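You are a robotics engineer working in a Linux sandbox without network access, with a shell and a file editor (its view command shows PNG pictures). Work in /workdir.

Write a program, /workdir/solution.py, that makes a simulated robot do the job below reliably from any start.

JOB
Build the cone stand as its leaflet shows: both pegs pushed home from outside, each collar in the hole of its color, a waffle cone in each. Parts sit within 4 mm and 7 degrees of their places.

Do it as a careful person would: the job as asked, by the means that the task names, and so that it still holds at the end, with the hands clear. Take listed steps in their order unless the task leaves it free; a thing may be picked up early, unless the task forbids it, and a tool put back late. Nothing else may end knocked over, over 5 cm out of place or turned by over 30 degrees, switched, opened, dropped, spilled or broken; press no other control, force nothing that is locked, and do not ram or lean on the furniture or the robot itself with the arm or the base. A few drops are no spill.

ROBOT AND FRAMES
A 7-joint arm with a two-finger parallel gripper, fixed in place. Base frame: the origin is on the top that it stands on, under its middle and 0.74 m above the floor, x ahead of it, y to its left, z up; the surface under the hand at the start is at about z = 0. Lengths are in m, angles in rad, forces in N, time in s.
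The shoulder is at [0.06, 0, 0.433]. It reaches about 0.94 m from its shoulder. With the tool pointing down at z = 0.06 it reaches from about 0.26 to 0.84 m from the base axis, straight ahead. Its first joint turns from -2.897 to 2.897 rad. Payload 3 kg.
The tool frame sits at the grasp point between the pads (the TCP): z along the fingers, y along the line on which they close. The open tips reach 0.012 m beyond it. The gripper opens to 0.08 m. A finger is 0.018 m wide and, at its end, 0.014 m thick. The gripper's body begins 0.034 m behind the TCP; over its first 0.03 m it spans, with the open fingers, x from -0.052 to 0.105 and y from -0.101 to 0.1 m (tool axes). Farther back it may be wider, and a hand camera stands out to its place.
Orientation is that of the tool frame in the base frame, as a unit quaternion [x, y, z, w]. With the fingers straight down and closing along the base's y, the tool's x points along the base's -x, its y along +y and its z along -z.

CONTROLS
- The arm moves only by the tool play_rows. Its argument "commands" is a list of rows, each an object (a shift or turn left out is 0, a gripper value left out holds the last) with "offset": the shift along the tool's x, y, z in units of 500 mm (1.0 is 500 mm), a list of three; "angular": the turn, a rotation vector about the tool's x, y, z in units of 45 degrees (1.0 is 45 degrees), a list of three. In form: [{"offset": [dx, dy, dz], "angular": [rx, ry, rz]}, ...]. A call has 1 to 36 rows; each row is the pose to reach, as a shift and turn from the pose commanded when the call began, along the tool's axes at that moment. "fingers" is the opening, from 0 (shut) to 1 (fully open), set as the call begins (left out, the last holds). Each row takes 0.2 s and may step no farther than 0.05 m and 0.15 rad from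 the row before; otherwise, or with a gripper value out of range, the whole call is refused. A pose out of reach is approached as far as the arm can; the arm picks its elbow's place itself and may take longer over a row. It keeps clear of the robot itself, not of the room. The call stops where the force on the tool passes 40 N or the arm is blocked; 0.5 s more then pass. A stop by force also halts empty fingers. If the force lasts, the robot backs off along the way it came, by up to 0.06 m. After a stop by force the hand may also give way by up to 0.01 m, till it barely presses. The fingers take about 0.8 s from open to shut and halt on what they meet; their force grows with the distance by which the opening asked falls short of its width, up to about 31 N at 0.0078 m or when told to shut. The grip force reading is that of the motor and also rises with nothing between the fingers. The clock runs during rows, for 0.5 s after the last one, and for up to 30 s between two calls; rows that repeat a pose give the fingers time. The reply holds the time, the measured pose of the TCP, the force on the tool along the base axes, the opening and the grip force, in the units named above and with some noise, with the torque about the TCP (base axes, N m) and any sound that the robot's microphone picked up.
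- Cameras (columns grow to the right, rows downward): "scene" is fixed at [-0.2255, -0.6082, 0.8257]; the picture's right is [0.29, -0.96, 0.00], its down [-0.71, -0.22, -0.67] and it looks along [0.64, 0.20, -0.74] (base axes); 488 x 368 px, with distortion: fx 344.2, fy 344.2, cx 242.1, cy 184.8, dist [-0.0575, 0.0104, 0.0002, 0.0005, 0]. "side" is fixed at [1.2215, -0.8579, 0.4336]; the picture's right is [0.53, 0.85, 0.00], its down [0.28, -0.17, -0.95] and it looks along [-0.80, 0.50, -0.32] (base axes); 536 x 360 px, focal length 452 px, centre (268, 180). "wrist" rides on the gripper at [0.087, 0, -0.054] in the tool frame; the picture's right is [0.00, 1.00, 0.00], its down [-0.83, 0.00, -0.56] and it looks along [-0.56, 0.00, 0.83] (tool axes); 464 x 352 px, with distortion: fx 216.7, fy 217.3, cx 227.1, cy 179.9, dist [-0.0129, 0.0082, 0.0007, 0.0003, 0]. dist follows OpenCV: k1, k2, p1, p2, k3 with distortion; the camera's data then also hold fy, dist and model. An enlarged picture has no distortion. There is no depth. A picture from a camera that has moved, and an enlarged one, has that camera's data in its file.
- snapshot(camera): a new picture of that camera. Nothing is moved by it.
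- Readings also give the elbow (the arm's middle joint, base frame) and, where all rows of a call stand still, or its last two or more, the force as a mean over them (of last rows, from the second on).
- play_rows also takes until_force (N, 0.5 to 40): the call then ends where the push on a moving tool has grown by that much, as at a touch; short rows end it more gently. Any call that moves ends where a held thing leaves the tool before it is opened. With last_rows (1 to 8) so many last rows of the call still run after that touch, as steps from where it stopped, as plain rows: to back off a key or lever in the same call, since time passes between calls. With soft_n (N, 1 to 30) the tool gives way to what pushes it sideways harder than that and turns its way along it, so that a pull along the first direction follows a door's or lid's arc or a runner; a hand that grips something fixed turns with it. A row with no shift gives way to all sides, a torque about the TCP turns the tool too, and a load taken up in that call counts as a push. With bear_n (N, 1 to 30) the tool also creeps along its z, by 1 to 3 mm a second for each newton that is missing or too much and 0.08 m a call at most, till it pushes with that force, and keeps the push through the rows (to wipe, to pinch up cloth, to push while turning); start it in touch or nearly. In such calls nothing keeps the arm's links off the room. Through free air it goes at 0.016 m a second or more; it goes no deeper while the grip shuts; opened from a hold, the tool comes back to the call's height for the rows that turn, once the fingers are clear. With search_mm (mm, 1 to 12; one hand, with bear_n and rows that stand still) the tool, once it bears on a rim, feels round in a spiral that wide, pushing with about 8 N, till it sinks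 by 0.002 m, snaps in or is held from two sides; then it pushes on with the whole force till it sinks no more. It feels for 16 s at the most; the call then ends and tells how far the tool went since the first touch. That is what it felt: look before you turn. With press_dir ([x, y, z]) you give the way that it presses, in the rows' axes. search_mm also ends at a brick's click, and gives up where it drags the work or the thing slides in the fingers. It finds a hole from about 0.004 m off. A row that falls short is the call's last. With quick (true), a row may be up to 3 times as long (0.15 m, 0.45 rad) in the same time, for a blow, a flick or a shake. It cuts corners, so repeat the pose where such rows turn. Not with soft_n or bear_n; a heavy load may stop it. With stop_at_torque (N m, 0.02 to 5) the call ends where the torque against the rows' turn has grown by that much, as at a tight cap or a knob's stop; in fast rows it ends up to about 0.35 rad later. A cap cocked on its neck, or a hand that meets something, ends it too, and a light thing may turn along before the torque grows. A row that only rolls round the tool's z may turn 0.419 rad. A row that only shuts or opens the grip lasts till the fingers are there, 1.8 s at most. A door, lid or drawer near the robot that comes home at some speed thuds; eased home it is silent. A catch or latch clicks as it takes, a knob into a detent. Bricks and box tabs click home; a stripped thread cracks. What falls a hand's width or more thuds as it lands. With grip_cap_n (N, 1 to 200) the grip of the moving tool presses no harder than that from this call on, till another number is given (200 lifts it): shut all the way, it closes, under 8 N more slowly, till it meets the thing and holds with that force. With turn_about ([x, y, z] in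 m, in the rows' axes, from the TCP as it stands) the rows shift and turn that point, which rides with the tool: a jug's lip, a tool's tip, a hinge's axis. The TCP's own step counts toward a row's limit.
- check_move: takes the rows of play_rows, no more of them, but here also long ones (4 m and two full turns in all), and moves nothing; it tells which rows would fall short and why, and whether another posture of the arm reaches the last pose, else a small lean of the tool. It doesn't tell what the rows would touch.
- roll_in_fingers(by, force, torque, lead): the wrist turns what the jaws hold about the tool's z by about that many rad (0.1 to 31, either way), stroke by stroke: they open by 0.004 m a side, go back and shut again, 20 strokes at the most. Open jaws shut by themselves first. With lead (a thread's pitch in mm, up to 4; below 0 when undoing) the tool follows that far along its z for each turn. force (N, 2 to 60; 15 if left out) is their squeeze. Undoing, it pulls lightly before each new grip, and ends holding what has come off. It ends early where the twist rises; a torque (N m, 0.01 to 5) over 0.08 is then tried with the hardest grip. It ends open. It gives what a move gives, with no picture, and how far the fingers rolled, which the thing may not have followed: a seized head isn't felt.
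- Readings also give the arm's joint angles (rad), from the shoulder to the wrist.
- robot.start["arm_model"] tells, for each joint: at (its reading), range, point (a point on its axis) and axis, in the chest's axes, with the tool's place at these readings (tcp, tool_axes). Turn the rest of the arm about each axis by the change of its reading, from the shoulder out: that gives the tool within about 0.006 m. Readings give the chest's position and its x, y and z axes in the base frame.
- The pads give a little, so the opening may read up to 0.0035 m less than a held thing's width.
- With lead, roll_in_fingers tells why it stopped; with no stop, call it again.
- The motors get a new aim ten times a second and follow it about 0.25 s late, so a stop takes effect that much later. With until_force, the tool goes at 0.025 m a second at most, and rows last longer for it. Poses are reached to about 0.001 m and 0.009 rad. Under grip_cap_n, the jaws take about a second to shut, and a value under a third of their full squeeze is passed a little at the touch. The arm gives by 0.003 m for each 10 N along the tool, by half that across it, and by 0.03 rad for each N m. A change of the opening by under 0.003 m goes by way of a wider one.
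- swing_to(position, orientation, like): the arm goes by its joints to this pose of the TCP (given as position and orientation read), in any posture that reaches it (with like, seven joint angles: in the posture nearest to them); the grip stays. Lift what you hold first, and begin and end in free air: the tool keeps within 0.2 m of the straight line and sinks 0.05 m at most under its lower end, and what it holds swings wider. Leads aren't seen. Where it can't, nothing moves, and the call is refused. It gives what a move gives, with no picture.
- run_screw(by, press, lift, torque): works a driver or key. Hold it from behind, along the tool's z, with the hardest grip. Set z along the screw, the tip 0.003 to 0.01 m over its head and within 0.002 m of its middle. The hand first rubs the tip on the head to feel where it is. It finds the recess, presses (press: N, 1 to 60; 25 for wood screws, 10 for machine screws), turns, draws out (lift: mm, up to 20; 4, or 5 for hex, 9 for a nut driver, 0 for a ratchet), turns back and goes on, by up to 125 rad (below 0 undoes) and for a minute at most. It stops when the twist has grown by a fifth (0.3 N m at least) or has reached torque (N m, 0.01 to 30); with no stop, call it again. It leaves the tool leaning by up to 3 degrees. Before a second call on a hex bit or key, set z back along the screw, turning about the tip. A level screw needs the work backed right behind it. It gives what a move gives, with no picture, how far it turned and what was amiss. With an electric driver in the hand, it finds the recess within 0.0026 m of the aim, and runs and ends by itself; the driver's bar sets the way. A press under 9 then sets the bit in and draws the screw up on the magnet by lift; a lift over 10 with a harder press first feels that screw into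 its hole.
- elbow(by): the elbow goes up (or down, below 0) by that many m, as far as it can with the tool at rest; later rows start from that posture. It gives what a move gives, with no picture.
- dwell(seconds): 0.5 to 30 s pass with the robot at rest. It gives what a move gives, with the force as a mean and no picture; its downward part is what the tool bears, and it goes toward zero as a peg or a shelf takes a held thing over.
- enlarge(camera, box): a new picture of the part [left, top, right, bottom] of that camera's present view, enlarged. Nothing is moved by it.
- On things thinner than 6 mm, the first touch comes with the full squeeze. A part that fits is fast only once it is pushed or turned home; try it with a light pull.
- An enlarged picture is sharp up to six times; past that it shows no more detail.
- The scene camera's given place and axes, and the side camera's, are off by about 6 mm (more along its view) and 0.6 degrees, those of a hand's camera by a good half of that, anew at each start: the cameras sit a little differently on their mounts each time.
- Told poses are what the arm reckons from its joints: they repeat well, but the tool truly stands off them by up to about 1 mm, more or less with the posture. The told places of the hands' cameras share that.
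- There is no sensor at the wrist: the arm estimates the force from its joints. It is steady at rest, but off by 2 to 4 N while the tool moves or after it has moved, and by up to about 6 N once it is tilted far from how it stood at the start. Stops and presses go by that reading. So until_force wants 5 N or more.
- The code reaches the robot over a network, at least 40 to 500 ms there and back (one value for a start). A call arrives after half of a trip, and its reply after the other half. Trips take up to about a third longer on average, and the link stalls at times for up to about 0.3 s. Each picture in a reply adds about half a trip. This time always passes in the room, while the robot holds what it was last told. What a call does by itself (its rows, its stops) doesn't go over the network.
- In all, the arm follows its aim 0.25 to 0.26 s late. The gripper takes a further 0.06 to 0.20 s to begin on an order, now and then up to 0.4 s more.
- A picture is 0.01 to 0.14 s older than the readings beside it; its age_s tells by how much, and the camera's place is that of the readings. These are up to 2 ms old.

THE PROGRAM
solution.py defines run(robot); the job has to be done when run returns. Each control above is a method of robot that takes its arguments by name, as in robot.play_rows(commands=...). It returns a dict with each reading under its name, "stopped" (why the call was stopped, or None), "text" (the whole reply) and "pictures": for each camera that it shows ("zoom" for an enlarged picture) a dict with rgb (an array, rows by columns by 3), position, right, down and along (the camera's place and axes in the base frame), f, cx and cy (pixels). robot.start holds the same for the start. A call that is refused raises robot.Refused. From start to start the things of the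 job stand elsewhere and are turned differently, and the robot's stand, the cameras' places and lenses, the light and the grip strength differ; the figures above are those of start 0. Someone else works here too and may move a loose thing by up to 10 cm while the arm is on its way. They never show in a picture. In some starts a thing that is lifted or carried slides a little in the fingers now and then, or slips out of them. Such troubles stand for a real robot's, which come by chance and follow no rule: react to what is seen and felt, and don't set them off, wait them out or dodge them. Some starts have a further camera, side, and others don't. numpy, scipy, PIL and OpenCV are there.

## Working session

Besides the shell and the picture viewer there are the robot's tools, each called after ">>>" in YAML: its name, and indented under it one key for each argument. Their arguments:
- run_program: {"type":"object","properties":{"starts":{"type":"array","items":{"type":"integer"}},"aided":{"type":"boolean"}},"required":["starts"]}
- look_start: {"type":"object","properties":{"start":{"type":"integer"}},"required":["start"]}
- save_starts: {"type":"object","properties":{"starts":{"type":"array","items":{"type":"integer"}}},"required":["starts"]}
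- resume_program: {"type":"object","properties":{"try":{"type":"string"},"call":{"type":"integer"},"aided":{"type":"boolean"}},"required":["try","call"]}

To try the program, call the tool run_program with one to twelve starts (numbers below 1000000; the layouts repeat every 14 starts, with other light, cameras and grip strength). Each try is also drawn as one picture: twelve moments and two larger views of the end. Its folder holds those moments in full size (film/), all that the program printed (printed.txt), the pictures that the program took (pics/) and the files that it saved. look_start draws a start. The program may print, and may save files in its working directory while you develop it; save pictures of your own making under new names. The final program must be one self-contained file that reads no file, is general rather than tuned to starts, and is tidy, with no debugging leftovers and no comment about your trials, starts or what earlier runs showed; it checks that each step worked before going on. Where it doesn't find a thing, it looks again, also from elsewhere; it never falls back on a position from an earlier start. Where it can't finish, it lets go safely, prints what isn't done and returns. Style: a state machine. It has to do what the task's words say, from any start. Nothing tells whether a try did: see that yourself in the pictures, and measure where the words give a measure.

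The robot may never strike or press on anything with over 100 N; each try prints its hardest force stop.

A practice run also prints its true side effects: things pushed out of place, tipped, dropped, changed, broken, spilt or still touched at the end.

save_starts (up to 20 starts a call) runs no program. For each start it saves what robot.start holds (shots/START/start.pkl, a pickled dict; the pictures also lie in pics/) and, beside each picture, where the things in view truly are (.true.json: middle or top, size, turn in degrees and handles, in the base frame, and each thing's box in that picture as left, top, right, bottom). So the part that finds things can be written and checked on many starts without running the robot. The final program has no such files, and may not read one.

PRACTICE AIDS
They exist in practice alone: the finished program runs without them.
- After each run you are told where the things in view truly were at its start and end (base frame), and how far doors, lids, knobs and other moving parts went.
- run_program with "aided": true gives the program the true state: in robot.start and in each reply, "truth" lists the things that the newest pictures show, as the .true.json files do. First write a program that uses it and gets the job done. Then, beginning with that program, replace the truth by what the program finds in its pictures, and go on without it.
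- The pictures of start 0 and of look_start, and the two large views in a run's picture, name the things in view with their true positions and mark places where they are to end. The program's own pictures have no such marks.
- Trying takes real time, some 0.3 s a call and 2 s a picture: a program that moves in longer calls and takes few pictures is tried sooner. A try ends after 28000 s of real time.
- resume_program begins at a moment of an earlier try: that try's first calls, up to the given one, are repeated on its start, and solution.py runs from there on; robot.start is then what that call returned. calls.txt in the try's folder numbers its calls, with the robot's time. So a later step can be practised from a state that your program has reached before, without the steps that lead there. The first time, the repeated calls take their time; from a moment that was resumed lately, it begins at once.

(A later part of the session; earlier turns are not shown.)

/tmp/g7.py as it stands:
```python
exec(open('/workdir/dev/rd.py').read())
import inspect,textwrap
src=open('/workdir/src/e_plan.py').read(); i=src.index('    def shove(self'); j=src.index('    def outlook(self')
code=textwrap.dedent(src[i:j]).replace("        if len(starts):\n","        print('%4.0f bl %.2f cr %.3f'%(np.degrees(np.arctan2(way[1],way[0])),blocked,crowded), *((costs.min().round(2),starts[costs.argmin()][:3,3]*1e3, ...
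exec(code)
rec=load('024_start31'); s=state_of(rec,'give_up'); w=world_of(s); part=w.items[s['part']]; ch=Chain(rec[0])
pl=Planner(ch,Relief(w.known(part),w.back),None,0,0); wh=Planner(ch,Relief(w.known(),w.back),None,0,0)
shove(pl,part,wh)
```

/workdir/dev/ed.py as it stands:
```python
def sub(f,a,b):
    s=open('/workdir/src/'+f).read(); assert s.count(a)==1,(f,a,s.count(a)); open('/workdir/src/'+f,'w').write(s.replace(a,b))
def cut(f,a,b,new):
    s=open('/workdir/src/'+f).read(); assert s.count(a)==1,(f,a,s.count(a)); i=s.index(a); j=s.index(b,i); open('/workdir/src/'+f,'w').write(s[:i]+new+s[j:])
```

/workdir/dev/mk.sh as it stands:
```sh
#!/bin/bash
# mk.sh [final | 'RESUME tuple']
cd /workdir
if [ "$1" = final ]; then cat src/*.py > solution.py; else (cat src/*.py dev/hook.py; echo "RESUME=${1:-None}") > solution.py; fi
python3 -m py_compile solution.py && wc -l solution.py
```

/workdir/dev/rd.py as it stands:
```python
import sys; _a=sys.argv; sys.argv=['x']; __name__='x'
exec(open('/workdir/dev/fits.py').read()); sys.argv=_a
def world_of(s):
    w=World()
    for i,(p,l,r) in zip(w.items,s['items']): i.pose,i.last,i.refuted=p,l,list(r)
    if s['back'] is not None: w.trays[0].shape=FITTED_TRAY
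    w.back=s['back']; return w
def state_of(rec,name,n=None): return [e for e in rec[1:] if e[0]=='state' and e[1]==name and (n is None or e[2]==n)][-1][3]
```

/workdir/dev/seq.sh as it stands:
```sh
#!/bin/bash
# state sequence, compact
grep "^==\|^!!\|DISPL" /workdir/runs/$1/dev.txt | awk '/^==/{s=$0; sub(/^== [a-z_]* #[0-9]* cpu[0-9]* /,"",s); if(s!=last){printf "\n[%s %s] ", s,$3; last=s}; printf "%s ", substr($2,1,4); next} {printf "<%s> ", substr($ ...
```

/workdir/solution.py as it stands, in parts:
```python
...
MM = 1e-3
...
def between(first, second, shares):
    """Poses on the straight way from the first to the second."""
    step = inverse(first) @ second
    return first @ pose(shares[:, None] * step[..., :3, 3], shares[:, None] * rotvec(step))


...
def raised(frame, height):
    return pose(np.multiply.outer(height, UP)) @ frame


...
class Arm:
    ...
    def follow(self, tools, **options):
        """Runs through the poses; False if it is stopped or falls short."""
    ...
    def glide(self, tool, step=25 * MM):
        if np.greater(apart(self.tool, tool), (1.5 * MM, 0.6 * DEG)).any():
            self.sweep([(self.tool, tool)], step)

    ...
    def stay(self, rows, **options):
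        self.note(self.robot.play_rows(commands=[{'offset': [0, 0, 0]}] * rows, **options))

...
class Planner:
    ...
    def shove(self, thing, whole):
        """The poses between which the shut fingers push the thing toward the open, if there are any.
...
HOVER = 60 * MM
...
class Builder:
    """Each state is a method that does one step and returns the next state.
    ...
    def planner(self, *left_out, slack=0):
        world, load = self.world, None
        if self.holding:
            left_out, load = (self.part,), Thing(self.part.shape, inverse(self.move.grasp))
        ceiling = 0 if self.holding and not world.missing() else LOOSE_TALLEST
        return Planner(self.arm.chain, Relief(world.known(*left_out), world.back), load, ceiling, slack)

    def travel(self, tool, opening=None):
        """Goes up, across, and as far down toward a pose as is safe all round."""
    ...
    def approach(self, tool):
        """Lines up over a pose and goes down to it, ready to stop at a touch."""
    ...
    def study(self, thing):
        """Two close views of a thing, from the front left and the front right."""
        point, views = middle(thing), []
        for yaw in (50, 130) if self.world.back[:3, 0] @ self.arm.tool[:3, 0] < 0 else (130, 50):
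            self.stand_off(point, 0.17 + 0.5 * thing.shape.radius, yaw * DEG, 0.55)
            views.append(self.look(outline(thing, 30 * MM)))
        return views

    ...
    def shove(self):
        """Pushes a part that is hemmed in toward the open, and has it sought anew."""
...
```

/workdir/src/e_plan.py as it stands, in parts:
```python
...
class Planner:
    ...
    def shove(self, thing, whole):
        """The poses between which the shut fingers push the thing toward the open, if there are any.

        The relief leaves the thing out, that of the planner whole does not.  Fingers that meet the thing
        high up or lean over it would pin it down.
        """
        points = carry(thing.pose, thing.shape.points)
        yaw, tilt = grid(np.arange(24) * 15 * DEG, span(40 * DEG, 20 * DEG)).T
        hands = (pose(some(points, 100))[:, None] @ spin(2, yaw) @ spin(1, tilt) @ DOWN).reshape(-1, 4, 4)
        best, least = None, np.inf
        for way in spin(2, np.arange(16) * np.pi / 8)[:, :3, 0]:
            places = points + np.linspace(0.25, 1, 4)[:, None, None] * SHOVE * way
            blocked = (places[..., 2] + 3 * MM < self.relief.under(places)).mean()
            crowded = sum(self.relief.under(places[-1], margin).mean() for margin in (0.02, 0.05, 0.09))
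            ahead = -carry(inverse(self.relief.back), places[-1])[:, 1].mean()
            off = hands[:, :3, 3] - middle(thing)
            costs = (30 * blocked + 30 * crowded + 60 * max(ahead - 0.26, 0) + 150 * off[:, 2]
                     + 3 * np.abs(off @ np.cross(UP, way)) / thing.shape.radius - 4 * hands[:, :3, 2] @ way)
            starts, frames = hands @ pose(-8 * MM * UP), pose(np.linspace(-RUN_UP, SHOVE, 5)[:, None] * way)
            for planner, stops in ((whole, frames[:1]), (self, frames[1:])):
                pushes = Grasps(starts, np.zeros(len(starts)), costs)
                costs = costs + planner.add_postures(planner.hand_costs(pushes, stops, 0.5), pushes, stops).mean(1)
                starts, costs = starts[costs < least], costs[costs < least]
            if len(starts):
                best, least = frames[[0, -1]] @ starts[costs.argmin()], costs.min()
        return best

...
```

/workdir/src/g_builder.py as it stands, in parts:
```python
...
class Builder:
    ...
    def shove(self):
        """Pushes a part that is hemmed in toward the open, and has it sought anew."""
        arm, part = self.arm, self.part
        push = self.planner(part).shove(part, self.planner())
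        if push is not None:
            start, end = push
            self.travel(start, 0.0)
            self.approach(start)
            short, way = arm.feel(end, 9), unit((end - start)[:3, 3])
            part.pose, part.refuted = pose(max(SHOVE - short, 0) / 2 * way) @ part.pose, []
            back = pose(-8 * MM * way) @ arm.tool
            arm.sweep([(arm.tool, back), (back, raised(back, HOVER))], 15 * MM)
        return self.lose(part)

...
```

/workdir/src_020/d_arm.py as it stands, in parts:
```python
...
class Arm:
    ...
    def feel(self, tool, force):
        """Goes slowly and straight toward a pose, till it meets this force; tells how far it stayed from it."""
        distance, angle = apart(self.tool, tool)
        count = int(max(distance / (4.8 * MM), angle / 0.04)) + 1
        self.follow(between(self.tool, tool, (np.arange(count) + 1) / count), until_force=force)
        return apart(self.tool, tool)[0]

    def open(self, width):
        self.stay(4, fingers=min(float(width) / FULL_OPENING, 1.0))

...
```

```bash
cd /workdir; r=$(ls runs | tail -1); dev/seq.sh $r | head -4; grep -A6 "== shove" runs/$r/dev.txt | grep " until" | cut -c1-120; grep "TRUTH waffle" runs/$r/dev.txt | head
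```

```text
[cone in the blue collar (interim) #657] plan 
[cone in the blue collar #657] shov sear sear choo plan shov sear sear choo plan shov sear sear choo plan shov sear sear choo plan shov sear sear choo plan shov sear sear choo plan give fini 
   #660 t1892 35 until=10 [ 415.1 -394.2   14.9] F [2.3 0.8 1.4] w0.0 q357 0.1 0.4 0.6 -2.6  
   #661 t1894 23 until=9 [ 451.5 -408.7   15.4] F [ 1.  -0.8  0.1] w0.0 q357 0.1 0.4 0.6 -2.5 STOP stopped in row 10: th
   #669 t1953 36 until=10 [ 434.5 -410.6   15.3] F [-0.1 -1.5  1.3] w0.0 q357 0.0 0.4 0.6 -2.6  
   #670 t1954 23 until=9 [ 449.8 -416.8   15.2] F [0.3 0.2 0.9] w0.0 q357 0.0 0.4 0.7 -2.6 STOP stopped in row 6: the fo
   #677 t2012 36 until=10 [ 584.7 -374.7   16.1] F [-0.3 -1.1  1.8] w0.0 q357 0.1 0.1 1.0 -2.8  
   #678 t2018 23 until=9 [ 491.3 -413.6   15.8] F [1.4 0.4 0.1] w0.0 q357 0.0 0.1 0.9 -2.9  
   #686 t2077 35 until=10 [ 413.9 -395.8   15.2] F [-1.   0.9  0.6] w0.0 q357 -0.0 0.5 0.6 -2.7  
   #687 t2080 23 until=9 [ 469.6 -419.    15.6] F [-0.1  0.1  0.7] w0.0 q357 -0.0 0.5 0.7 -2.6 STOP stopped in row 15: t
   #695 t2138 33 until=10 [ 553.7 -408.5   27.4] F [-0.3 -1.1  0.1] w0.0 q357 -0.0 0.1 0.5 -2.8  
   #696 t2144 23 until=9 [ 459.5 -447.8   26.5] F [ 0.4 -0.4 -1. ] w0.0 q357 -0.0 0.0 0.4 -3.0  
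   #704 t2203 36 until=10 [ 436.  -422.3   14.9] F [-2.   1.5  3.7] w0.0 q357 -0.0 0.7 0.6 -2.5  
   #705 t2206 23 until=9 [ 480.5 -422.1   15. ] F [-0.8  0.   0.2] w0.0 q357 -0.1 0.7 0.6 -2.4 STOP stopped in row 11: t
     TRUTH waffle cone [ 526. -386.   14.] yaw 176.0 tilt 101
     TRUTH waffle cone [ 507. -372.   14.] yaw -85.0 tilt 101
     TRUTH waffle cone [ 537. -385.   14.] yaw 177.0 tilt 101
     TRUTH waffle cone [ 531. -386.   14.] yaw 160.0 tilt 101
     TRUTH waffle cone [ 551. -394.   14.] yaw 123.0 tilt 101
```

```bash
cd /workdir && cat > dev/exp2.py <<'E'

def _exp(self):
    arm, part = self.arm, self.part
    start, end = self.planner(part).shove(part, self.planner())
    self.travel(start, 0.0); self.approach(start)
    for t in between(start, end, np.arange(1, 15) / 14):
        arm.follow(t[None], until_force=14)
        arm.stay(3)
    arm.glide(raised(arm.tool, HOVER), 15 * MM)
    self.study(part)
    return None
_exp.__name__='shove'
Builder.shove=_exp
E
(cat src/*.py dev/exp2.py dev/hook.py; echo "RESUME=('024_start31',657,'plan')") > solution.py
```

```text
(no output)
```

>>> resume_program:
  try: "024_start31"
  call: 657
  aided: true

```text
start 31: the program ran to its end; ended at 1936 s after 36 calls; force stops 0; side effects: none; picture: runs/029_start31/film.png
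truly, at the start (base frame, m): slate foot middle [0.461, -0.31, 0.012], turned 6.0 degrees; drip dish middle [0.093, -0.315, 0.021], turned 2.0 degrees; upright middle [0.051, -0.226, 0.076], turned 2.0 degrees; locking peg middle [0.059, -0.476, 0.019], turned 2.0 degrees; drip dish middle [0.095, -0.4, 0.021], turned 2.0 degrees; upright middle [0.106, -0.225, 0.076], turned 2.0 degrees; locking peg middle [0.125, -0.474, 0.019], turned -178.0 degrees; cone rack middle [0.218, -0.332, 0.022], turned 92.0 degrees; cone collar middle [0.706, -0.462, 0.019], turned 0.0 degrees; waffle cone middle [0.8, -0.463, 0.07], turned 0.0 degrees; cone collar middle [0.706, -0.378, 0.019], turned 0.0 degrees; waffle cone middle [0.8, -0.379, 0.07], turned 0.0 degrees; cone collar middle [0.707, -0.294, 0.019], turned 0.0 degrees; waffle cone middle [0.801, -0.295, 0.07], turned 0.0 degrees; cone collar middle [0.708, -0.21, 0.019], turned 0.0 degrees; waffle cone middle [0.802, -0.211, 0.07], turned 0.0 degrees
truly, at the end (base frame, m): slate foot middle [0.461, -0.31, 0.012], turned 6.0 degrees; drip dish middle [0.399, -0.316, 0.027], turned 6.0 degrees; upright middle [0.6, -0.295, 0.071], turned 6.0 degrees; locking peg middle [0.606, -0.295, 0.123], turned -178.0 degrees; drip dish middle [0.522, -0.304, 0.027], turned -174.0 degrees; upright middle [0.322, -0.324, 0.071], turned 6.0 degrees; locking peg middle [0.316, -0.325, 0.123], turned 10.0 degrees; cone rack middle [0.461, -0.309, 0.11], turned 6.0 degrees; cone collar middle [0.432, -0.313, 0.115], turned -16.0 degrees; waffle cone middle [0.493, -0.306, 0.103], turned 117.0 degrees; cone collar middle [0.554, -0.3, 0.115], turned -17.0 degrees; waffle cone middle [0.577, -0.401, 0.014], turned -114.0 degrees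; cone collar middle [0.369, -0.318, 0.115], turned -37.0 degrees; waffle cone middle [0.369, -0.318, 0.103], turned 119.0 degrees; cone collar middle [0.493, -0.306, 0.115], turned 122.0 degrees; waffle cone middle [0.432, -0.313, 0.103], turned -166.0 degrees
Not done: cone in the blue collar
cpu 25 calls 693 pics 2
```

```bash
cd /workdir; r=$(ls runs | tail -1); grep -v "^END" runs/$r/dev.txt | cut -c1-125 | sed 's/w0.0 q357.\{15,20\}//'
```

```text
== plan #657 cpu0 cone in the blue collar (interim)
== shove #657 cpu19 cone in the blue collar
   #658 t1883 12 finge=0.00 [ 415.5 -394.3  178.7] F [ 0.2 -0.9 -0.5] 
   #659 t1885 swing_to  [ 415.4 -394.6  178.5] F [-1.1  0.1  0.6] 
   #660 t1893 36 until=10 [ 415.7 -394.5   15.5] F [-0.4 -0.5 -0.7] 
   #661 t1894 2 until=14 [ 422.2 -396.2   15. ] F [ 0.4 -0.5  0.7] 
   #662 t1895 3  [ 422.  -396.4   15. ] F [ 1.1 -0.4  0.4] 
   #663 t1896 2 until=14 [ 428.8 -399.3   14.9] F [-0.3 -0.2  0.4] 
   #664 t1898 3  [ 428.8 -399.3   15. ] F [-0.1  0.1  0.5] 
   #665 t1899 2 until=14 [ 436.1 -403.3   15.3] F [-1.3 -1.2  0.8] 
   #666 t1900 3  [ 436.1 -403.4   15.4] F [-1.3 -0.4  0.7] 
   #667 t1901 2 until=14 [ 441.8 -405.    15.7] F [-0.3 -2.1  2. ] 
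   #668 t1902 3  [ 441.7 -404.8   15.6] F [-0.7 -1.7  1.7] 
   #669 t1904 2 until=14 [ 450.3 -408.3   16.2] F [-3.5 -0.6  3.8] 
   #670 t1905 3  [ 450.5 -408.4   16.2] F [-3.  -1.1  4.3] 
   #671 t1906 2 until=14 [ 455.5 -410.6   16.2] F [-1.9  1.7  5.6] 
   #672 t1907 3  [ 455.7 -410.8   16.1] F [-1.2  0.6  6. ] 
   #673 t1908 2 until=14 [ 461.7 -413.5   15.6] F [-3.1 -1.1  8.4] 
   #674 t1910 3  [ 462.1 -413.7   15.6] F [-2.3 -1.1  8.4] 
   #675 t1911 2 until=14 [ 469.7 -416.8   15.6] F [-4.6 -0.5  7.9] 
   #676 t1912 3  [ 470.1 -417.    15.6] F [-3.5 -1.4  7.5] 
   #677 t1913 2 until=14 [ 475.7 -419.2   15.7] F [-5.8 -1.3  9.2] 
   #678 t1914 3  [ 476.1 -419.3   15.7] F [-3.8 -1.7  9.3] 
   #679 t1916 2 until=14 [ 482.3 -421.8   15.3] F [-4.9  0.9 10.8] 
   #680 t1917 3  [ 482.8 -422.1   15.5] F [-4.3 -0.6  9.7] 
   #681 t1918 2 until=14 [ 488.7 -424.8   15.2] F [-3.2  0.9  9.9] 
   #682 t1919 3  [ 489.2 -425.1   15.2] F [-1.4 -1.   8.6] 
   #683 t1920 2 until=14 [ 495.7 -427.5   15. ] F [-4.5 -0.2  9.4] 
   #684 t1922 3  [ 496.4 -427.7   14.8] F [-3.7  0.2  9.6] 
   #685 t1923 2 until=14 [ 503.5 -430.3   15.5] F [-2.7  0.2  9.6] 
   #686 t1924 3  [ 503.8 -430.3   15.6] F [-1.8 -0.2  8.9] 
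   #687 t1925 2 until=14 [ 509.2 -432.8   15. ] F [-5.   3.  12.3] 
   #688 t1927 3  [ 509.7 -433.2   15. ] F [-4.6  2.4 10.7] 
   #689 t1929 8  [ 510.1 -432.1   71.2] F [ 0.2 -1.8 -0.8] 
   #690 t1932 12 finge=1.00 [ 479.8 -403.4  192.9] F [ 0.9 -0.6  1. ] w80.1 q357 -0.1 0.4 0.6 -1.9  
   pic 1 #691 f355
   #692 t1936 14 finge=1.00 [ 533.3 -404.5  193.3] F [ 0.5 -0.9  0.5] w80.1 q357 0.1 -0.0 0.9 -3.0  
   pic 2 #693 f400
```

```bash
cd /workdir && cat > /tmp/e5.py <<'E'
exec(open('/workdir/dev/ed.py').read())
sub('e_plan.py','30 * blocked + 30 * crowded + 60 * max(ahead - 0.26, 0) + 150 * off[:, 2]','60 * blocked + 100 * crowded + 200 * max(ahead - 0.26, 0) + 70 * off[:, 2]')
sub('e_plan.py','- 4 * hands[:, :3, 2] @ way','- 2 * hands[:, :3, 2] @ way')
sub('g_builder.py','arm.feel(end, 9)','arm.feel(end, 13)')
E
python3 /tmp/e5.py; python3 /tmp/g7.py | tail -8; dev/mk.sh "('024_start31',657,'plan')"
```

```text
 180 bl 0.12 cr 0.341 44.55 [ 466.49 -409.85   19.71] [-0.17  0.3  -0.94]
-158 bl 0.00 cr 0.242 32.74 [ 462.89 -409.35   50.06] [-0.32  0.56 -0.77]
-135 bl 0.00 cr 0.147 25.84 [ 472.33 -390.93   50.77] [-0.17  0.62 -0.77]
-113 bl 0.00 cr 0.097 24.72 [ 467.02 -396.58   52.12] [ 0.    0.64 -0.77]
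 -90 bl 0.00 cr 0.075 24.34 [ 457.66 -401.73   53.23] [-0.17  0.62 -0.77]
 -68 bl 0.00 cr 0.081 24.17 [ 456.32 -401.91   53.23] [ 0.    0.64 -0.77]
 -45 bl 0.00 cr 0.118 23.9 [ 471.   -391.1    50.77] [ 0.    0.64 -0.77]
 -23 bl 0.00 cr 0.178 23.03 [ 453.71 -411.34   15.78] [ 0.09  0.33 -0.94]
2072 solution.py
```

>>> resume_program:
  try: "024_start31"
  call: 657
  aided: true

```text
start 31: the program ran to its end; ended at 2091 s after 66 calls; force stops 0; side effects: none; picture: runs/030_start31/film.png
truly, at the start (base frame, m): slate foot middle [0.461, -0.31, 0.012], turned 6.0 degrees; drip dish middle [0.093, -0.315, 0.021], turned 2.0 degrees; upright middle [0.051, -0.226, 0.076], turned 2.0 degrees; locking peg middle [0.059, -0.476, 0.019], turned 2.0 degrees; drip dish middle [0.095, -0.4, 0.021], turned 2.0 degrees; upright middle [0.106, -0.225, 0.076], turned 2.0 degrees; locking peg middle [0.125, -0.474, 0.019], turned -178.0 degrees; cone rack middle [0.218, -0.332, 0.022], turned 92.0 degrees; cone collar middle [0.706, -0.462, 0.019], turned 0.0 degrees; waffle cone middle [0.8, -0.463, 0.07], turned 0.0 degrees; cone collar middle [0.706, -0.378, 0.019], turned 0.0 degrees; waffle cone middle [0.8, -0.379, 0.07], turned 0.0 degrees; cone collar middle [0.707, -0.294, 0.019], turned 0.0 degrees; waffle cone middle [0.801, -0.295, 0.07], turned 0.0 degrees; cone collar middle [0.708, -0.21, 0.019], turned 0.0 degrees; waffle cone middle [0.802, -0.211, 0.07], turned 0.0 degrees
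truly, at the end (base frame, m): slate foot middle [0.461, -0.31, 0.012], turned 6.0 degrees; drip dish middle [0.399, -0.316, 0.027], turned 6.0 degrees; upright middle [0.6, -0.295, 0.071], turned 6.0 degrees; locking peg middle [0.602, -0.296, 0.123], turned -174.0 degrees; drip dish middle [0.522, -0.304, 0.027], turned -174.0 degrees; upright middle [0.322, -0.324, 0.071], turned 6.0 degrees; locking peg middle [0.319, -0.325, 0.123], turned 6.0 degrees; cone rack middle [0.461, -0.309, 0.11], turned 6.0 degrees; cone collar middle [0.432, -0.313, 0.115], turned -16.0 degrees; waffle cone middle [0.493, -0.306, 0.103], turned 117.0 degrees; cone collar middle [0.554, -0.3, 0.115], turned -17.0 degrees; waffle cone middle [0.554, -0.3, 0.103], turned 129.0 degrees; cone collar middle [0.369, -0.318, 0.115], turned -37.0 degrees; waffle cone middle [0.369, -0.318, 0.103], turned 119.0 degrees; cone collar middle [0.493, -0.306, 0.115], turned 122.0 degrees; waffle cone middle [0.432, -0.313, 0.103], turned -166.0 degrees
The cone stand is built.
cpu 77 calls 723 pics 21
```

```bash
cd /workdir; r=$(ls runs | tail -1); dev/seq.sh $r | head -4; grep -A6 "== shove" runs/$r/dev.txt | grep " until" | cut -c1-120; grep "TRUTH waffle" runs/$r/dev.txt | head
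```

```text
[cone in the blue collar (interim) #657] plan 
[cone in the blue collar #657] shov sear sear choo plan insp pick lift carr alig inse rele chec choo 
[ #690] revi choo 
   #660 t1890 35 until=10 [ 415.  -394.6   14.8] F [ 0.4 -2.   1.1] w0.0 q357 0.1 0.4 0.6 -2.6  
   #661 t1895 23 until=13 [ 510.1 -433.3   15.8] F [-1.6 -0.2  4.2] w0.0 q357 0.0 0.4 0.8 -2.4  
     TRUTH waffle cone [ 555. -302.  215.] yaw 130.0 tilt 179
     TRUTH waffle cone [ 556. -300.  193.] yaw 130.0 tilt 179
     TRUTH waffle cone [ 555. -300.  103.] yaw 129.0 tilt 180
```

```bash
cd /workdir && dev/mk.sh && rm -rf src_031 && cp -r src src_031
```

```text
2072 solution.py
```

>>> run_program:
  starts: [32,33,34,35,36,37]
  aided: true

```text
start 32: the program ran to its end; ended at 1276 s after 480 calls; force stops 0; side effects: none; picture: runs/031_start32/film.png
truly, at the start (base frame, m): slate foot middle [0.408, -0.298, 0.012], turned 11.0 degrees; drip dish middle [0.047, -0.303, 0.021], turned 0.0 degrees; upright middle [0.007, -0.213, 0.076], turned 0.0 degrees; locking peg middle [0.008, -0.463, 0.019], turned 0.0 degrees; drip dish middle [0.046, -0.388, 0.021], turned 0.0 degrees; upright middle [0.062, -0.213, 0.076], turned 0.0 degrees; locking peg middle [0.074, -0.463, 0.019], turned 180.0 degrees; cone rack middle [0.171, -0.324, 0.022], turned 90.0 degrees; cone collar middle [0.654, -0.467, 0.019], turned 0.0 degrees; waffle cone middle [0.748, -0.467, 0.07], turned 0.0 degrees; cone collar middle [0.654, -0.383, 0.019], turned 0.0 degrees; waffle cone middle [0.748, -0.383, 0.07], turned 0.0 degrees; cone collar middle [0.654, -0.299, 0.019], turned 0.0 degrees; waffle cone middle [0.748, -0.299, 0.07], turned 0.0 degrees; cone collar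 middle [0.654, -0.215, 0.019], turned 0.0 degrees; waffle cone middle [0.748, -0.215, 0.07], turned 0.0 degrees
truly, at the end (base frame, m): slate foot middle [0.408, -0.298, 0.012], turned 11.0 degrees; drip dish middle [0.347, -0.31, 0.027], turned 11.0 degrees; upright middle [0.545, -0.272, 0.071], turned 11.0 degrees; locking peg middle [0.547, -0.271, 0.123], turned -169.0 degrees; drip dish middle [0.469, -0.286, 0.027], turned -169.0 degrees; upright middle [0.271, -0.326, 0.071], turned 11.0 degrees; locking peg middle [0.267, -0.326, 0.123], turned 7.0 degrees; cone rack middle [0.408, -0.298, 0.11], turned 11.0 degrees; cone collar middle [0.379, -0.304, 0.115], turned -10.0 degrees; waffle cone middle [0.5, -0.281, 0.103], turned 154.0 degrees; cone collar middle [0.5, -0.281, 0.115], turned 5.0 degrees; waffle cone middle [0.379, -0.304, 0.103], turned 122.0 degrees; cone collar middle [0.317, -0.317, 0.115], turned -22.0 degrees; waffle cone middle [0.317, -0.317, 0.103], turned 32.0 degrees; cone collar middle [0.439, -0.293, 0.115], turned -34.0 degrees; waffle cone middle [0.439, -0.293, 0.103], turned -147.0 degrees
pick: the way is not free (stopped in row 14: the force on the tool changed by as much as was asked; the commanded pose now lies on the row's line, as far along as the tool got)
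The cone stand is built.
cpu 253 calls 480 pics 155

start 33: the program ran to its end; ended at 1496 s after 543 calls; force stops 0; side effects: none; picture: runs/031_start33/film.png
truly, at the start (base frame, m): slate foot middle [0.449, -0.309, 0.012], turned -6.0 degrees; drip dish middle [0.097, -0.322, 0.021], turned 0.0 degrees; upright middle [0.057, -0.232, 0.076], turned 0.0 degrees; locking peg middle [0.059, -0.482, 0.019], turned 0.0 degrees; drip dish middle [0.097, -0.407, 0.021], turned 0.0 degrees; upright middle [0.112, -0.232, 0.076], turned 0.0 degrees; locking peg middle [0.125, -0.482, 0.019], turned 180.0 degrees; cone rack middle [0.222, -0.343, 0.022], turned 90.0 degrees; cone collar middle [0.704, -0.467, 0.019], turned 0.0 degrees; waffle cone middle [0.798, -0.467, 0.07], turned 0.0 degrees; cone collar middle [0.704, -0.383, 0.019], turned 0.0 degrees; waffle cone middle [0.798, -0.383, 0.07], turned 0.0 degrees; cone collar middle [0.704, -0.299, 0.019], turned 0.0 degrees; waffle cone middle [0.798, -0.299, 0.07], turned 0.0 degrees; cone collar middle [0.704, -0.215, 0.019], turned 0.0 degrees; waffle cone middle [0.798, -0.215, 0.07], turned 0.0 degrees
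truly, at the end (base frame, m): slate foot middle [0.449, -0.309, 0.012], turned -6.0 degrees; drip dish middle [0.387, -0.303, 0.027], turned 174.0 degrees; upright middle [0.588, -0.324, 0.071], turned -6.0 degrees; locking peg middle [0.59, -0.324, 0.123], turned 174.0 degrees; drip dish middle [0.51, -0.316, 0.027], turned 174.0 degrees; upright middle [0.309, -0.294, 0.071], turned -6.0 degrees; locking peg middle [0.305, -0.293, 0.123], turned -6.0 degrees; cone rack middle [0.448, -0.309, 0.11], turned -6.0 degrees; cone collar middle [0.417, -0.305, 0.115], turned 143.0 degrees; waffle cone middle [0.541, -0.318, 0.103], turned -73.0 degrees; cone collar middle [0.541, -0.318, 0.115], turned -1.0 degrees; waffle cone middle [0.417, -0.305, 0.103], turned 92.0 degrees; cone collar middle [0.357, -0.299, 0.115], turned 15.0 degrees; waffle cone middle [0.357, -0.299, 0.102], turned 31.0 degrees; cone collar middle [0.48, -0.313, 0.115], turned 108.0 degrees; waffle cone middle [0.48, -0.313, 0.103], turned -162.0 degrees
carry: the arm was stopped (stopped in row 27: the held thing left the tool; the commanded pose is now the measured one)
lift: the part for the cone in the pink collar did not come along
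The cone stand is built.
cpu 354 calls 543 pics 172

start 34: the program ran to its end; ended at 1389 s after 518 calls; force stops 0; side effects: none; picture: runs/031_start34/film.png
truly, at the start (base frame, m): slate foot middle [0.448, -0.294, 0.012], turned -1.0 degrees; drip dish middle [0.097, -0.322, 0.021], turned 0.0 degrees; upright middle [0.057, -0.232, 0.076], turned 0.0 degrees; locking peg middle [0.059, -0.482, 0.019], turned 0.0 degrees; drip dish middle [0.097, -0.407, 0.021], turned 0.0 degrees; upright middle [0.112, -0.232, 0.076], turned 0.0 degrees; locking peg middle [0.125, -0.482, 0.019], turned 180.0 degrees; cone rack middle [0.222, -0.343, 0.022], turned 90.0 degrees; cone collar middle [0.704, -0.467, 0.019], turned 0.0 degrees; waffle cone middle [0.798, -0.467, 0.07], turned 0.0 degrees; cone collar middle [0.704, -0.383, 0.019], turned 0.0 degrees; waffle cone middle [0.798, -0.383, 0.07], turned 0.0 degrees; cone collar middle [0.704, -0.299, 0.019], turned 0.0 degrees; waffle cone middle [0.798, -0.299, 0.07], turned 0.0 degrees; cone collar middle [0.704, -0.215, 0.019], turned 0.0 degrees; waffle cone middle [0.798, -0.215, 0.07], turned 0.0 degrees
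truly, at the end (base frame, m): slate foot middle [0.448, -0.294, 0.012], turned -1.0 degrees; drip dish middle [0.386, -0.294, 0.027], turned 180.0 degrees; upright middle [0.588, -0.296, 0.071], turned -1.0 degrees; locking peg middle [0.59, -0.297, 0.123], turned 179.0 degrees; drip dish middle [0.51, -0.295, 0.027], turned 179.0 degrees; upright middle [0.308, -0.293, 0.071], turned -1.0 degrees; locking peg middle [0.306, -0.293, 0.123], turned -1.0 degrees; cone rack middle [0.448, -0.295, 0.11], turned -1.0 degrees; cone collar middle [0.416, -0.295, 0.115], turned -8.0 degrees; waffle cone middle [0.541, -0.296, 0.103], turned 96.0 degrees; cone collar middle [0.541, -0.296, 0.115], turned -8.0 degrees; waffle cone middle [0.479, -0.297, 0.103], turned 68.0 degrees; cone collar middle [0.354, -0.294, 0.115], turned -33.0 degrees; waffle cone middle [0.354, -0.294, 0.103], turned 125.0 degrees; cone collar middle [0.479, -0.297, 0.115], turned 46.0 degrees; waffle cone middle [0.416, -0.295, 0.103], turned -143.0 degrees
carry: the arm was stopped (stopped in row 26: the held thing left the tool; the commanded pose is now the measured one)
carry: the arm was stopped (stopped in row 16: the held thing left the tool; the commanded pose is now the measured one)
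align: the part is not in the hand as it should be
The cone stand is built.
cpu 360 calls 518 pics 169

start 35: the program ran to its end; ended at 1497 s after 571 calls; force stops 0; side effects: none; picture: runs/031_start35/film.png
truly, at the start (base frame, m): slate foot middle [0.465, -0.334, 0.012], turned 3.0 degrees; drip dish middle [0.1, -0.304, 0.021], turned -5.0 degrees; upright middle [0.068, -0.21, 0.076], turned -5.0 degrees; locking peg middle [0.048, -0.46, 0.019], turned -5.0 degrees; drip dish middle [0.093, -0.388, 0.021], turned -5.0 degrees; upright middle [0.122, -0.215, 0.076], turned -5.0 degrees; locking peg middle [0.114, -0.465, 0.019], turned 175.0 degrees; cone rack middle [0.223, -0.335, 0.022], turned 85.0 degrees; cone collar middle [0.704, -0.467, 0.019], turned 0.0 degrees; waffle cone middle [0.798, -0.467, 0.07], turned 0.0 degrees; cone collar middle [0.704, -0.383, 0.019], turned 0.0 degrees; waffle cone middle [0.798, -0.383, 0.07], turned 0.0 degrees; cone collar middle [0.704, -0.299, 0.019], turned 0.0 degrees; waffle cone middle [0.798, -0.299, 0.07], turned 0.0 degrees; cone collar middle [0.704, -0.215, 0.019], turned 0.0 degrees; waffle cone middle [0.798, -0.215, 0.07], turned 0.0 degrees
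truly, at the end (base frame, m): slate foot middle [0.465, -0.334, 0.012], turned 4.0 degrees; drip dish middle [0.402, -0.336, 0.027], turned 3.0 degrees; upright middle [0.604, -0.325, 0.071], turned 4.0 degrees; locking peg middle [0.607, -0.325, 0.123], turned -176.0 degrees; drip dish middle [0.526, -0.33, 0.027], turned -176.0 degrees; upright middle [0.325, -0.343, 0.071], turned 4.0 degrees; locking peg middle [0.322, -0.343, 0.123], turned 4.0 degrees; cone rack middle [0.465, -0.335, 0.11], turned 4.0 degrees; cone collar middle [0.434, -0.336, 0.115], turned -18.0 degrees; waffle cone middle [0.559, -0.329, 0.102], turned -4.0 degrees; cone collar middle [0.559, -0.329, 0.115], turned 13.0 degrees; waffle cone middle [0.434, -0.336, 0.103], turned 114.0 degrees; cone collar middle [0.373, -0.341, 0.115], turned 21.0 degrees; waffle cone middle [0.373, -0.341, 0.102], turned 14.0 degrees; cone collar middle [0.497, -0.333, 0.115], turned 121.0 degrees; waffle cone middle [0.497, -0.333, 0.102], turned 146.0 degrees
carry: the arm was stopped (stopped in row 14: the held thing left the tool; the commanded pose is now the measured one)
lift: the part for the right dish did not come along
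The cone stand is built.
cpu 371 calls 571 pics 183

start 36: the program ran to its end; ended at 1426 s after 514 calls; force stops 0; side effects: none; picture: runs/031_start36/film.png
truly, at the start (base frame, m): slate foot middle [0.446, -0.307, 0.012], turned -3.0 degrees; drip dish middle [0.097, -0.322, 0.021], turned 0.0 degrees; upright middle [0.057, -0.232, 0.076], turned 0.0 degrees; locking peg middle [0.059, -0.482, 0.019], turned 0.0 degrees; drip dish middle [0.097, -0.407, 0.021], turned 0.0 degrees; upright middle [0.112, -0.232, 0.076], turned 0.0 degrees; locking peg middle [0.125, -0.482, 0.019], turned 180.0 degrees; cone rack middle [0.222, -0.343, 0.022], turned 90.0 degrees; cone collar middle [0.704, -0.467, 0.019], turned 0.0 degrees; waffle cone middle [0.798, -0.467, 0.07], turned 0.0 degrees; cone collar middle [0.704, -0.383, 0.019], turned 0.0 degrees; waffle cone middle [0.798, -0.383, 0.07], turned 0.0 degrees; cone collar middle [0.704, -0.299, 0.019], turned 0.0 degrees; waffle cone middle [0.798, -0.299, 0.07], turned 0.0 degrees; cone collar middle [0.704, -0.215, 0.019], turned 0.0 degrees; waffle cone middle [0.798, -0.215, 0.07], turned 0.0 degrees
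truly, at the end (base frame, m): slate foot middle [0.446, -0.307, 0.012], turned -3.0 degrees; drip dish middle [0.384, -0.305, 0.027], turned 178.0 degrees; upright middle [0.586, -0.313, 0.071], turned -3.0 degrees; locking peg middle [0.589, -0.313, 0.123], turned 177.0 degrees; drip dish middle [0.508, -0.311, 0.027], turned 177.0 degrees; upright middle [0.306, -0.301, 0.071], turned -2.0 degrees; locking peg middle [0.303, -0.301, 0.123], turned -2.0 degrees; cone rack middle [0.446, -0.307, 0.11], turned -3.0 degrees; cone collar middle [0.415, -0.307, 0.115], turned -3.0 degrees; waffle cone middle [0.539, -0.31, 0.103], turned 127.0 degrees; cone collar middle [0.539, -0.31, 0.115], turned -2.0 degrees; waffle cone middle [0.415, -0.307, 0.103], turned 61.0 degrees; cone collar middle [0.352, -0.303, 0.115], turned 20.0 degrees; waffle cone middle [0.352, -0.303, 0.103], turned 121.0 degrees; cone collar middle [0.477, -0.308, 0.115], turned 47.0 degrees; waffle cone middle [0.477, -0.308, 0.103], turned -130.0 degrees
The cone stand is built.
cpu 302 calls 514 pics 168

start 37: the program ran to its end; ended at 1544 s after 569 calls; force stops 0; side effects: none; picture: runs/031_start37/film.png
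truly, at the start (base frame, m): slate foot middle [0.467, -0.324, 0.012], turned -5.0 degrees; drip dish middle [0.093, -0.315, 0.021], turned 0.0 degrees; upright middle [0.053, -0.225, 0.076], turned 0.0 degrees; locking peg middle [0.055, -0.475, 0.019], turned 0.0 degrees; drip dish middle [0.093, -0.4, 0.021], turned 0.0 degrees; upright middle [0.108, -0.225, 0.076], turned 0.0 degrees; locking peg middle [0.122, -0.475, 0.019], turned -180.0 degrees; cone rack middle [0.218, -0.335, 0.022], turned 90.0 degrees; cone collar middle [0.704, -0.467, 0.019], turned 0.0 degrees; waffle cone middle [0.798, -0.467, 0.07], turned 0.0 degrees; cone collar middle [0.704, -0.383, 0.019], turned 0.0 degrees; waffle cone middle [0.798, -0.383, 0.07], turned 0.0 degrees; cone collar middle [0.704, -0.299, 0.019], turned 0.0 degrees; waffle cone middle [0.798, -0.299, 0.07], turned 0.0 degrees; cone collar middle [0.704, -0.215, 0.019], turned 0.0 degrees; waffle cone middle [0.798, -0.215, 0.07], turned 0.0 degrees
truly, at the end (base frame, m): slate foot middle [0.472, -0.325, 0.012], turned -4.0 degrees; drip dish middle [0.411, -0.321, 0.027], turned -4.0 degrees; upright middle [0.611, -0.336, 0.071], turned -4.0 degrees; locking peg middle [0.613, -0.337, 0.123], turned 176.0 degrees; drip dish middle [0.534, -0.329, 0.027], turned 176.0 degrees; upright middle [0.333, -0.315, 0.071], turned -4.0 degrees; locking peg middle [0.33, -0.315, 0.123], turned -4.0 degrees; cone rack middle [0.472, -0.326, 0.11], turned -5.0 degrees; cone collar middle [0.441, -0.323, 0.115], turned -12.0 degrees; waffle cone middle [0.565, -0.333, 0.102], turned -144.0 degrees; cone collar middle [0.565, -0.333, 0.115], turned 5.0 degrees; waffle cone middle [0.441, -0.323, 0.103], turned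 96.0 degrees; cone collar middle [0.379, -0.319, 0.115], turned 17.0 degrees; waffle cone middle [0.379, -0.319, 0.103], turned -179.0 degrees; cone collar middle [0.504, -0.327, 0.115], turned 18.0 degrees; waffle cone middle [0.504, -0.327, 0.103], turned -128.0 degrees
carry: the arm was stopped (stopped in row 23: the held thing left the tool; the commanded pose is now the measured one)
lift: the part for the cone in the black collar did not come along
lift: the part for the cone in the blue collar did not come along
The cone stand is built.
cpu 319 calls 569 pics 180
```

```bash
cd /workdir; ls runs/031_start32; for s in 32 33 34 35 36 37; do echo "--- $s"; dev/seq.sh 031_start$s | grep "TROU\|sear\|redi\|set_\|shov\|revi" | tail -n +2 | sed 's/insp pick lift carr alig inse rele chec choo/./g; s/the arm was stopped (stopped in //' | cut -c1-330; done; python3 dev/tl3.py 031_start3{2,3,4,5,6,7} | cut -c1-330
```

```text
calls.txt
dev.txt
film
film.png
pics
printed.txt
rec.pkl
solution.py
--- 32
[black collar #248] plan insp pick <!! TROUBLE the way is not free (stopped in row 14: the force> reco sear sear choo plan . 
[ #471] revi fini 
--- 33
[right peg #177] plan insp pick lift carr <!! TROUBLE row 27: the held > reco sear sear choo plan insp pick lift carr alig inse rele push chec choo 
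[pink collar #243] plan insp pick sear sear choo plan . 
[cone in the purple collar (interim) #317] insp pick lift carr alig redi set_ carr alig inse rele chec choo plan . plan 
[cone in the purple collar #358] insp sear choo plan . 
[cone in the pink collar #403] insp pick lift <!! TROUBLE the part for the cone in the pink collar did not > reco sear sear choo plan . 
[ #532] revi fini 
--- 34
[right peg #172] plan insp pick lift carr <!! TROUBLE row 26: the held > reco sear sear choo plan insp pick lift carr alig inse rele push chec choo 
[cone in the pink collar #366] insp pick lift carr <!! TROUBLE row 16: the held > reco carr alig <!! TROUBLE the part is not in the hand as it should be> reco sear sear sear sear choo plan . 
[ #509] revi fini 
--- 35
[right dish #64] plan insp pick lift carr <!! TROUBLE row 14: the held > reco sear sear choo plan insp pick lift <!! TROUBLE the part for the right dish did not come along> reco sear sear choo plan . 
[cone in the purple collar (interim) #329] insp sear choo plan insp pick choo plan insp sear choo plan insp pick choo plan insp sear choo plan insp sear choo plan insp pick lift carr alig redi set_ carr alig inse rele chec sear sear choo plan 
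[cone in the blue collar (interim) #493] insp pick lift carr alig redi set_ carr alig inse rele chec sear sear choo plan insp pick lift carr alig redi set_ carr alig inse rele chec choo plan 
[ #562] revi fini 
--- 36
[cone in the purple collar (interim) #289] insp pick choo plan insp sear choo plan . plan 
[ #470] revi choo 
[ #488] revi choo 
[ #504] revi fini 
--- 37
[left dish #40] plan insp pick lift carr alig redi carr alig inse rele chec choo 
[cone in the purple collar #325] insp pick lift carr <!! TROUBLE row 23: the held > reco sear sear choo plan . 
[cone in the black collar (interim) #410] insp pick lift <!! TROUBLE the part for the cone in the black collar did not> reco sear sear choo plan . plan 
[cone in the blue collar (interim) #471] insp pick lift <!! TROUBLE the part for the cone in the blue collar did not > reco sear sear choo plan insp pick lift carr alig inse rele chec sear sear choo plan 
[ #536] revi choo 
[ #560] revi fini 
031_start32 chec5:-142,0,0,0,0,0,0 chec6:-143,1,142,0,0,0,0 chec7:-143,0,142,-21,0,0,0 chec8:-143,0,142,-21,-10,0,0 chec9:-143,0,142,-21,-10,-34,0 chec10:-143,0,142,-21,-10,-34,6

031_start33 chec5:-143,0,0,0,0,0,0 chec6:-145,-1,142,0,0,0,0 chec7:-145,-1,142,15,0,0,0 chec8:-145,-1,142,15,143,0,0 chec9:-145,-1,142,15,143,108,0

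031_start34 chec5:-142,0,0,0,0,0,0 chec6:-142,0,142,0,0,0,0 chec7:-143,0,142,-33,0,0,0 chec8:-142,0,142,-33,-8,0,0 chec9:-142,0,142,-33,-8,46,0 chec10:-142,0,142,-33,-8,46,-8

031_start35 chec5:-142,1,0,0,0,0,0 chec6:-143,0,142,0,0,0,0 chec7:-143,0,142,21,0,0,0 chec8:-143,0,142,21,-18,0,0 chec9:-143,0,142,21,-18,121,0 chec10:-143,0,142,21,-18,121,13

031_start36 chec5:-142,0,0,0,0,0,0 chec6:-142,0,142,0,0,0,0 chec7:-143,0,141,21,0,0,0 chec8:-143,0,141,21,-8,0,0 chec9:-143,0,141,21,-8,43,0 chec10:-142,0,142,21,-8,43,-8 chec14:-144,0,145,20,-3,47,-2 chec6:-144,0,142,20,-3,47,-2

031_start37 chec5:-144,0,0,0,0,0,0 chec5:-141,0,0,0,0,0,0 chec6:-144,-1,142,0,0,0,0 chec7:-144,-1,142,18,0,0,0 chec8:-144,-1,142,18,-13,0,0 chec9:-144,-1,142,18,-13,13,0 chec10:-144,-1,142,18,-13,13,7 chec13:-143,0,146,17,-12,18,5 chec5:-141,0,146,17,-12,18,5 chec6:-142,0,141,17,-12,18,5
```

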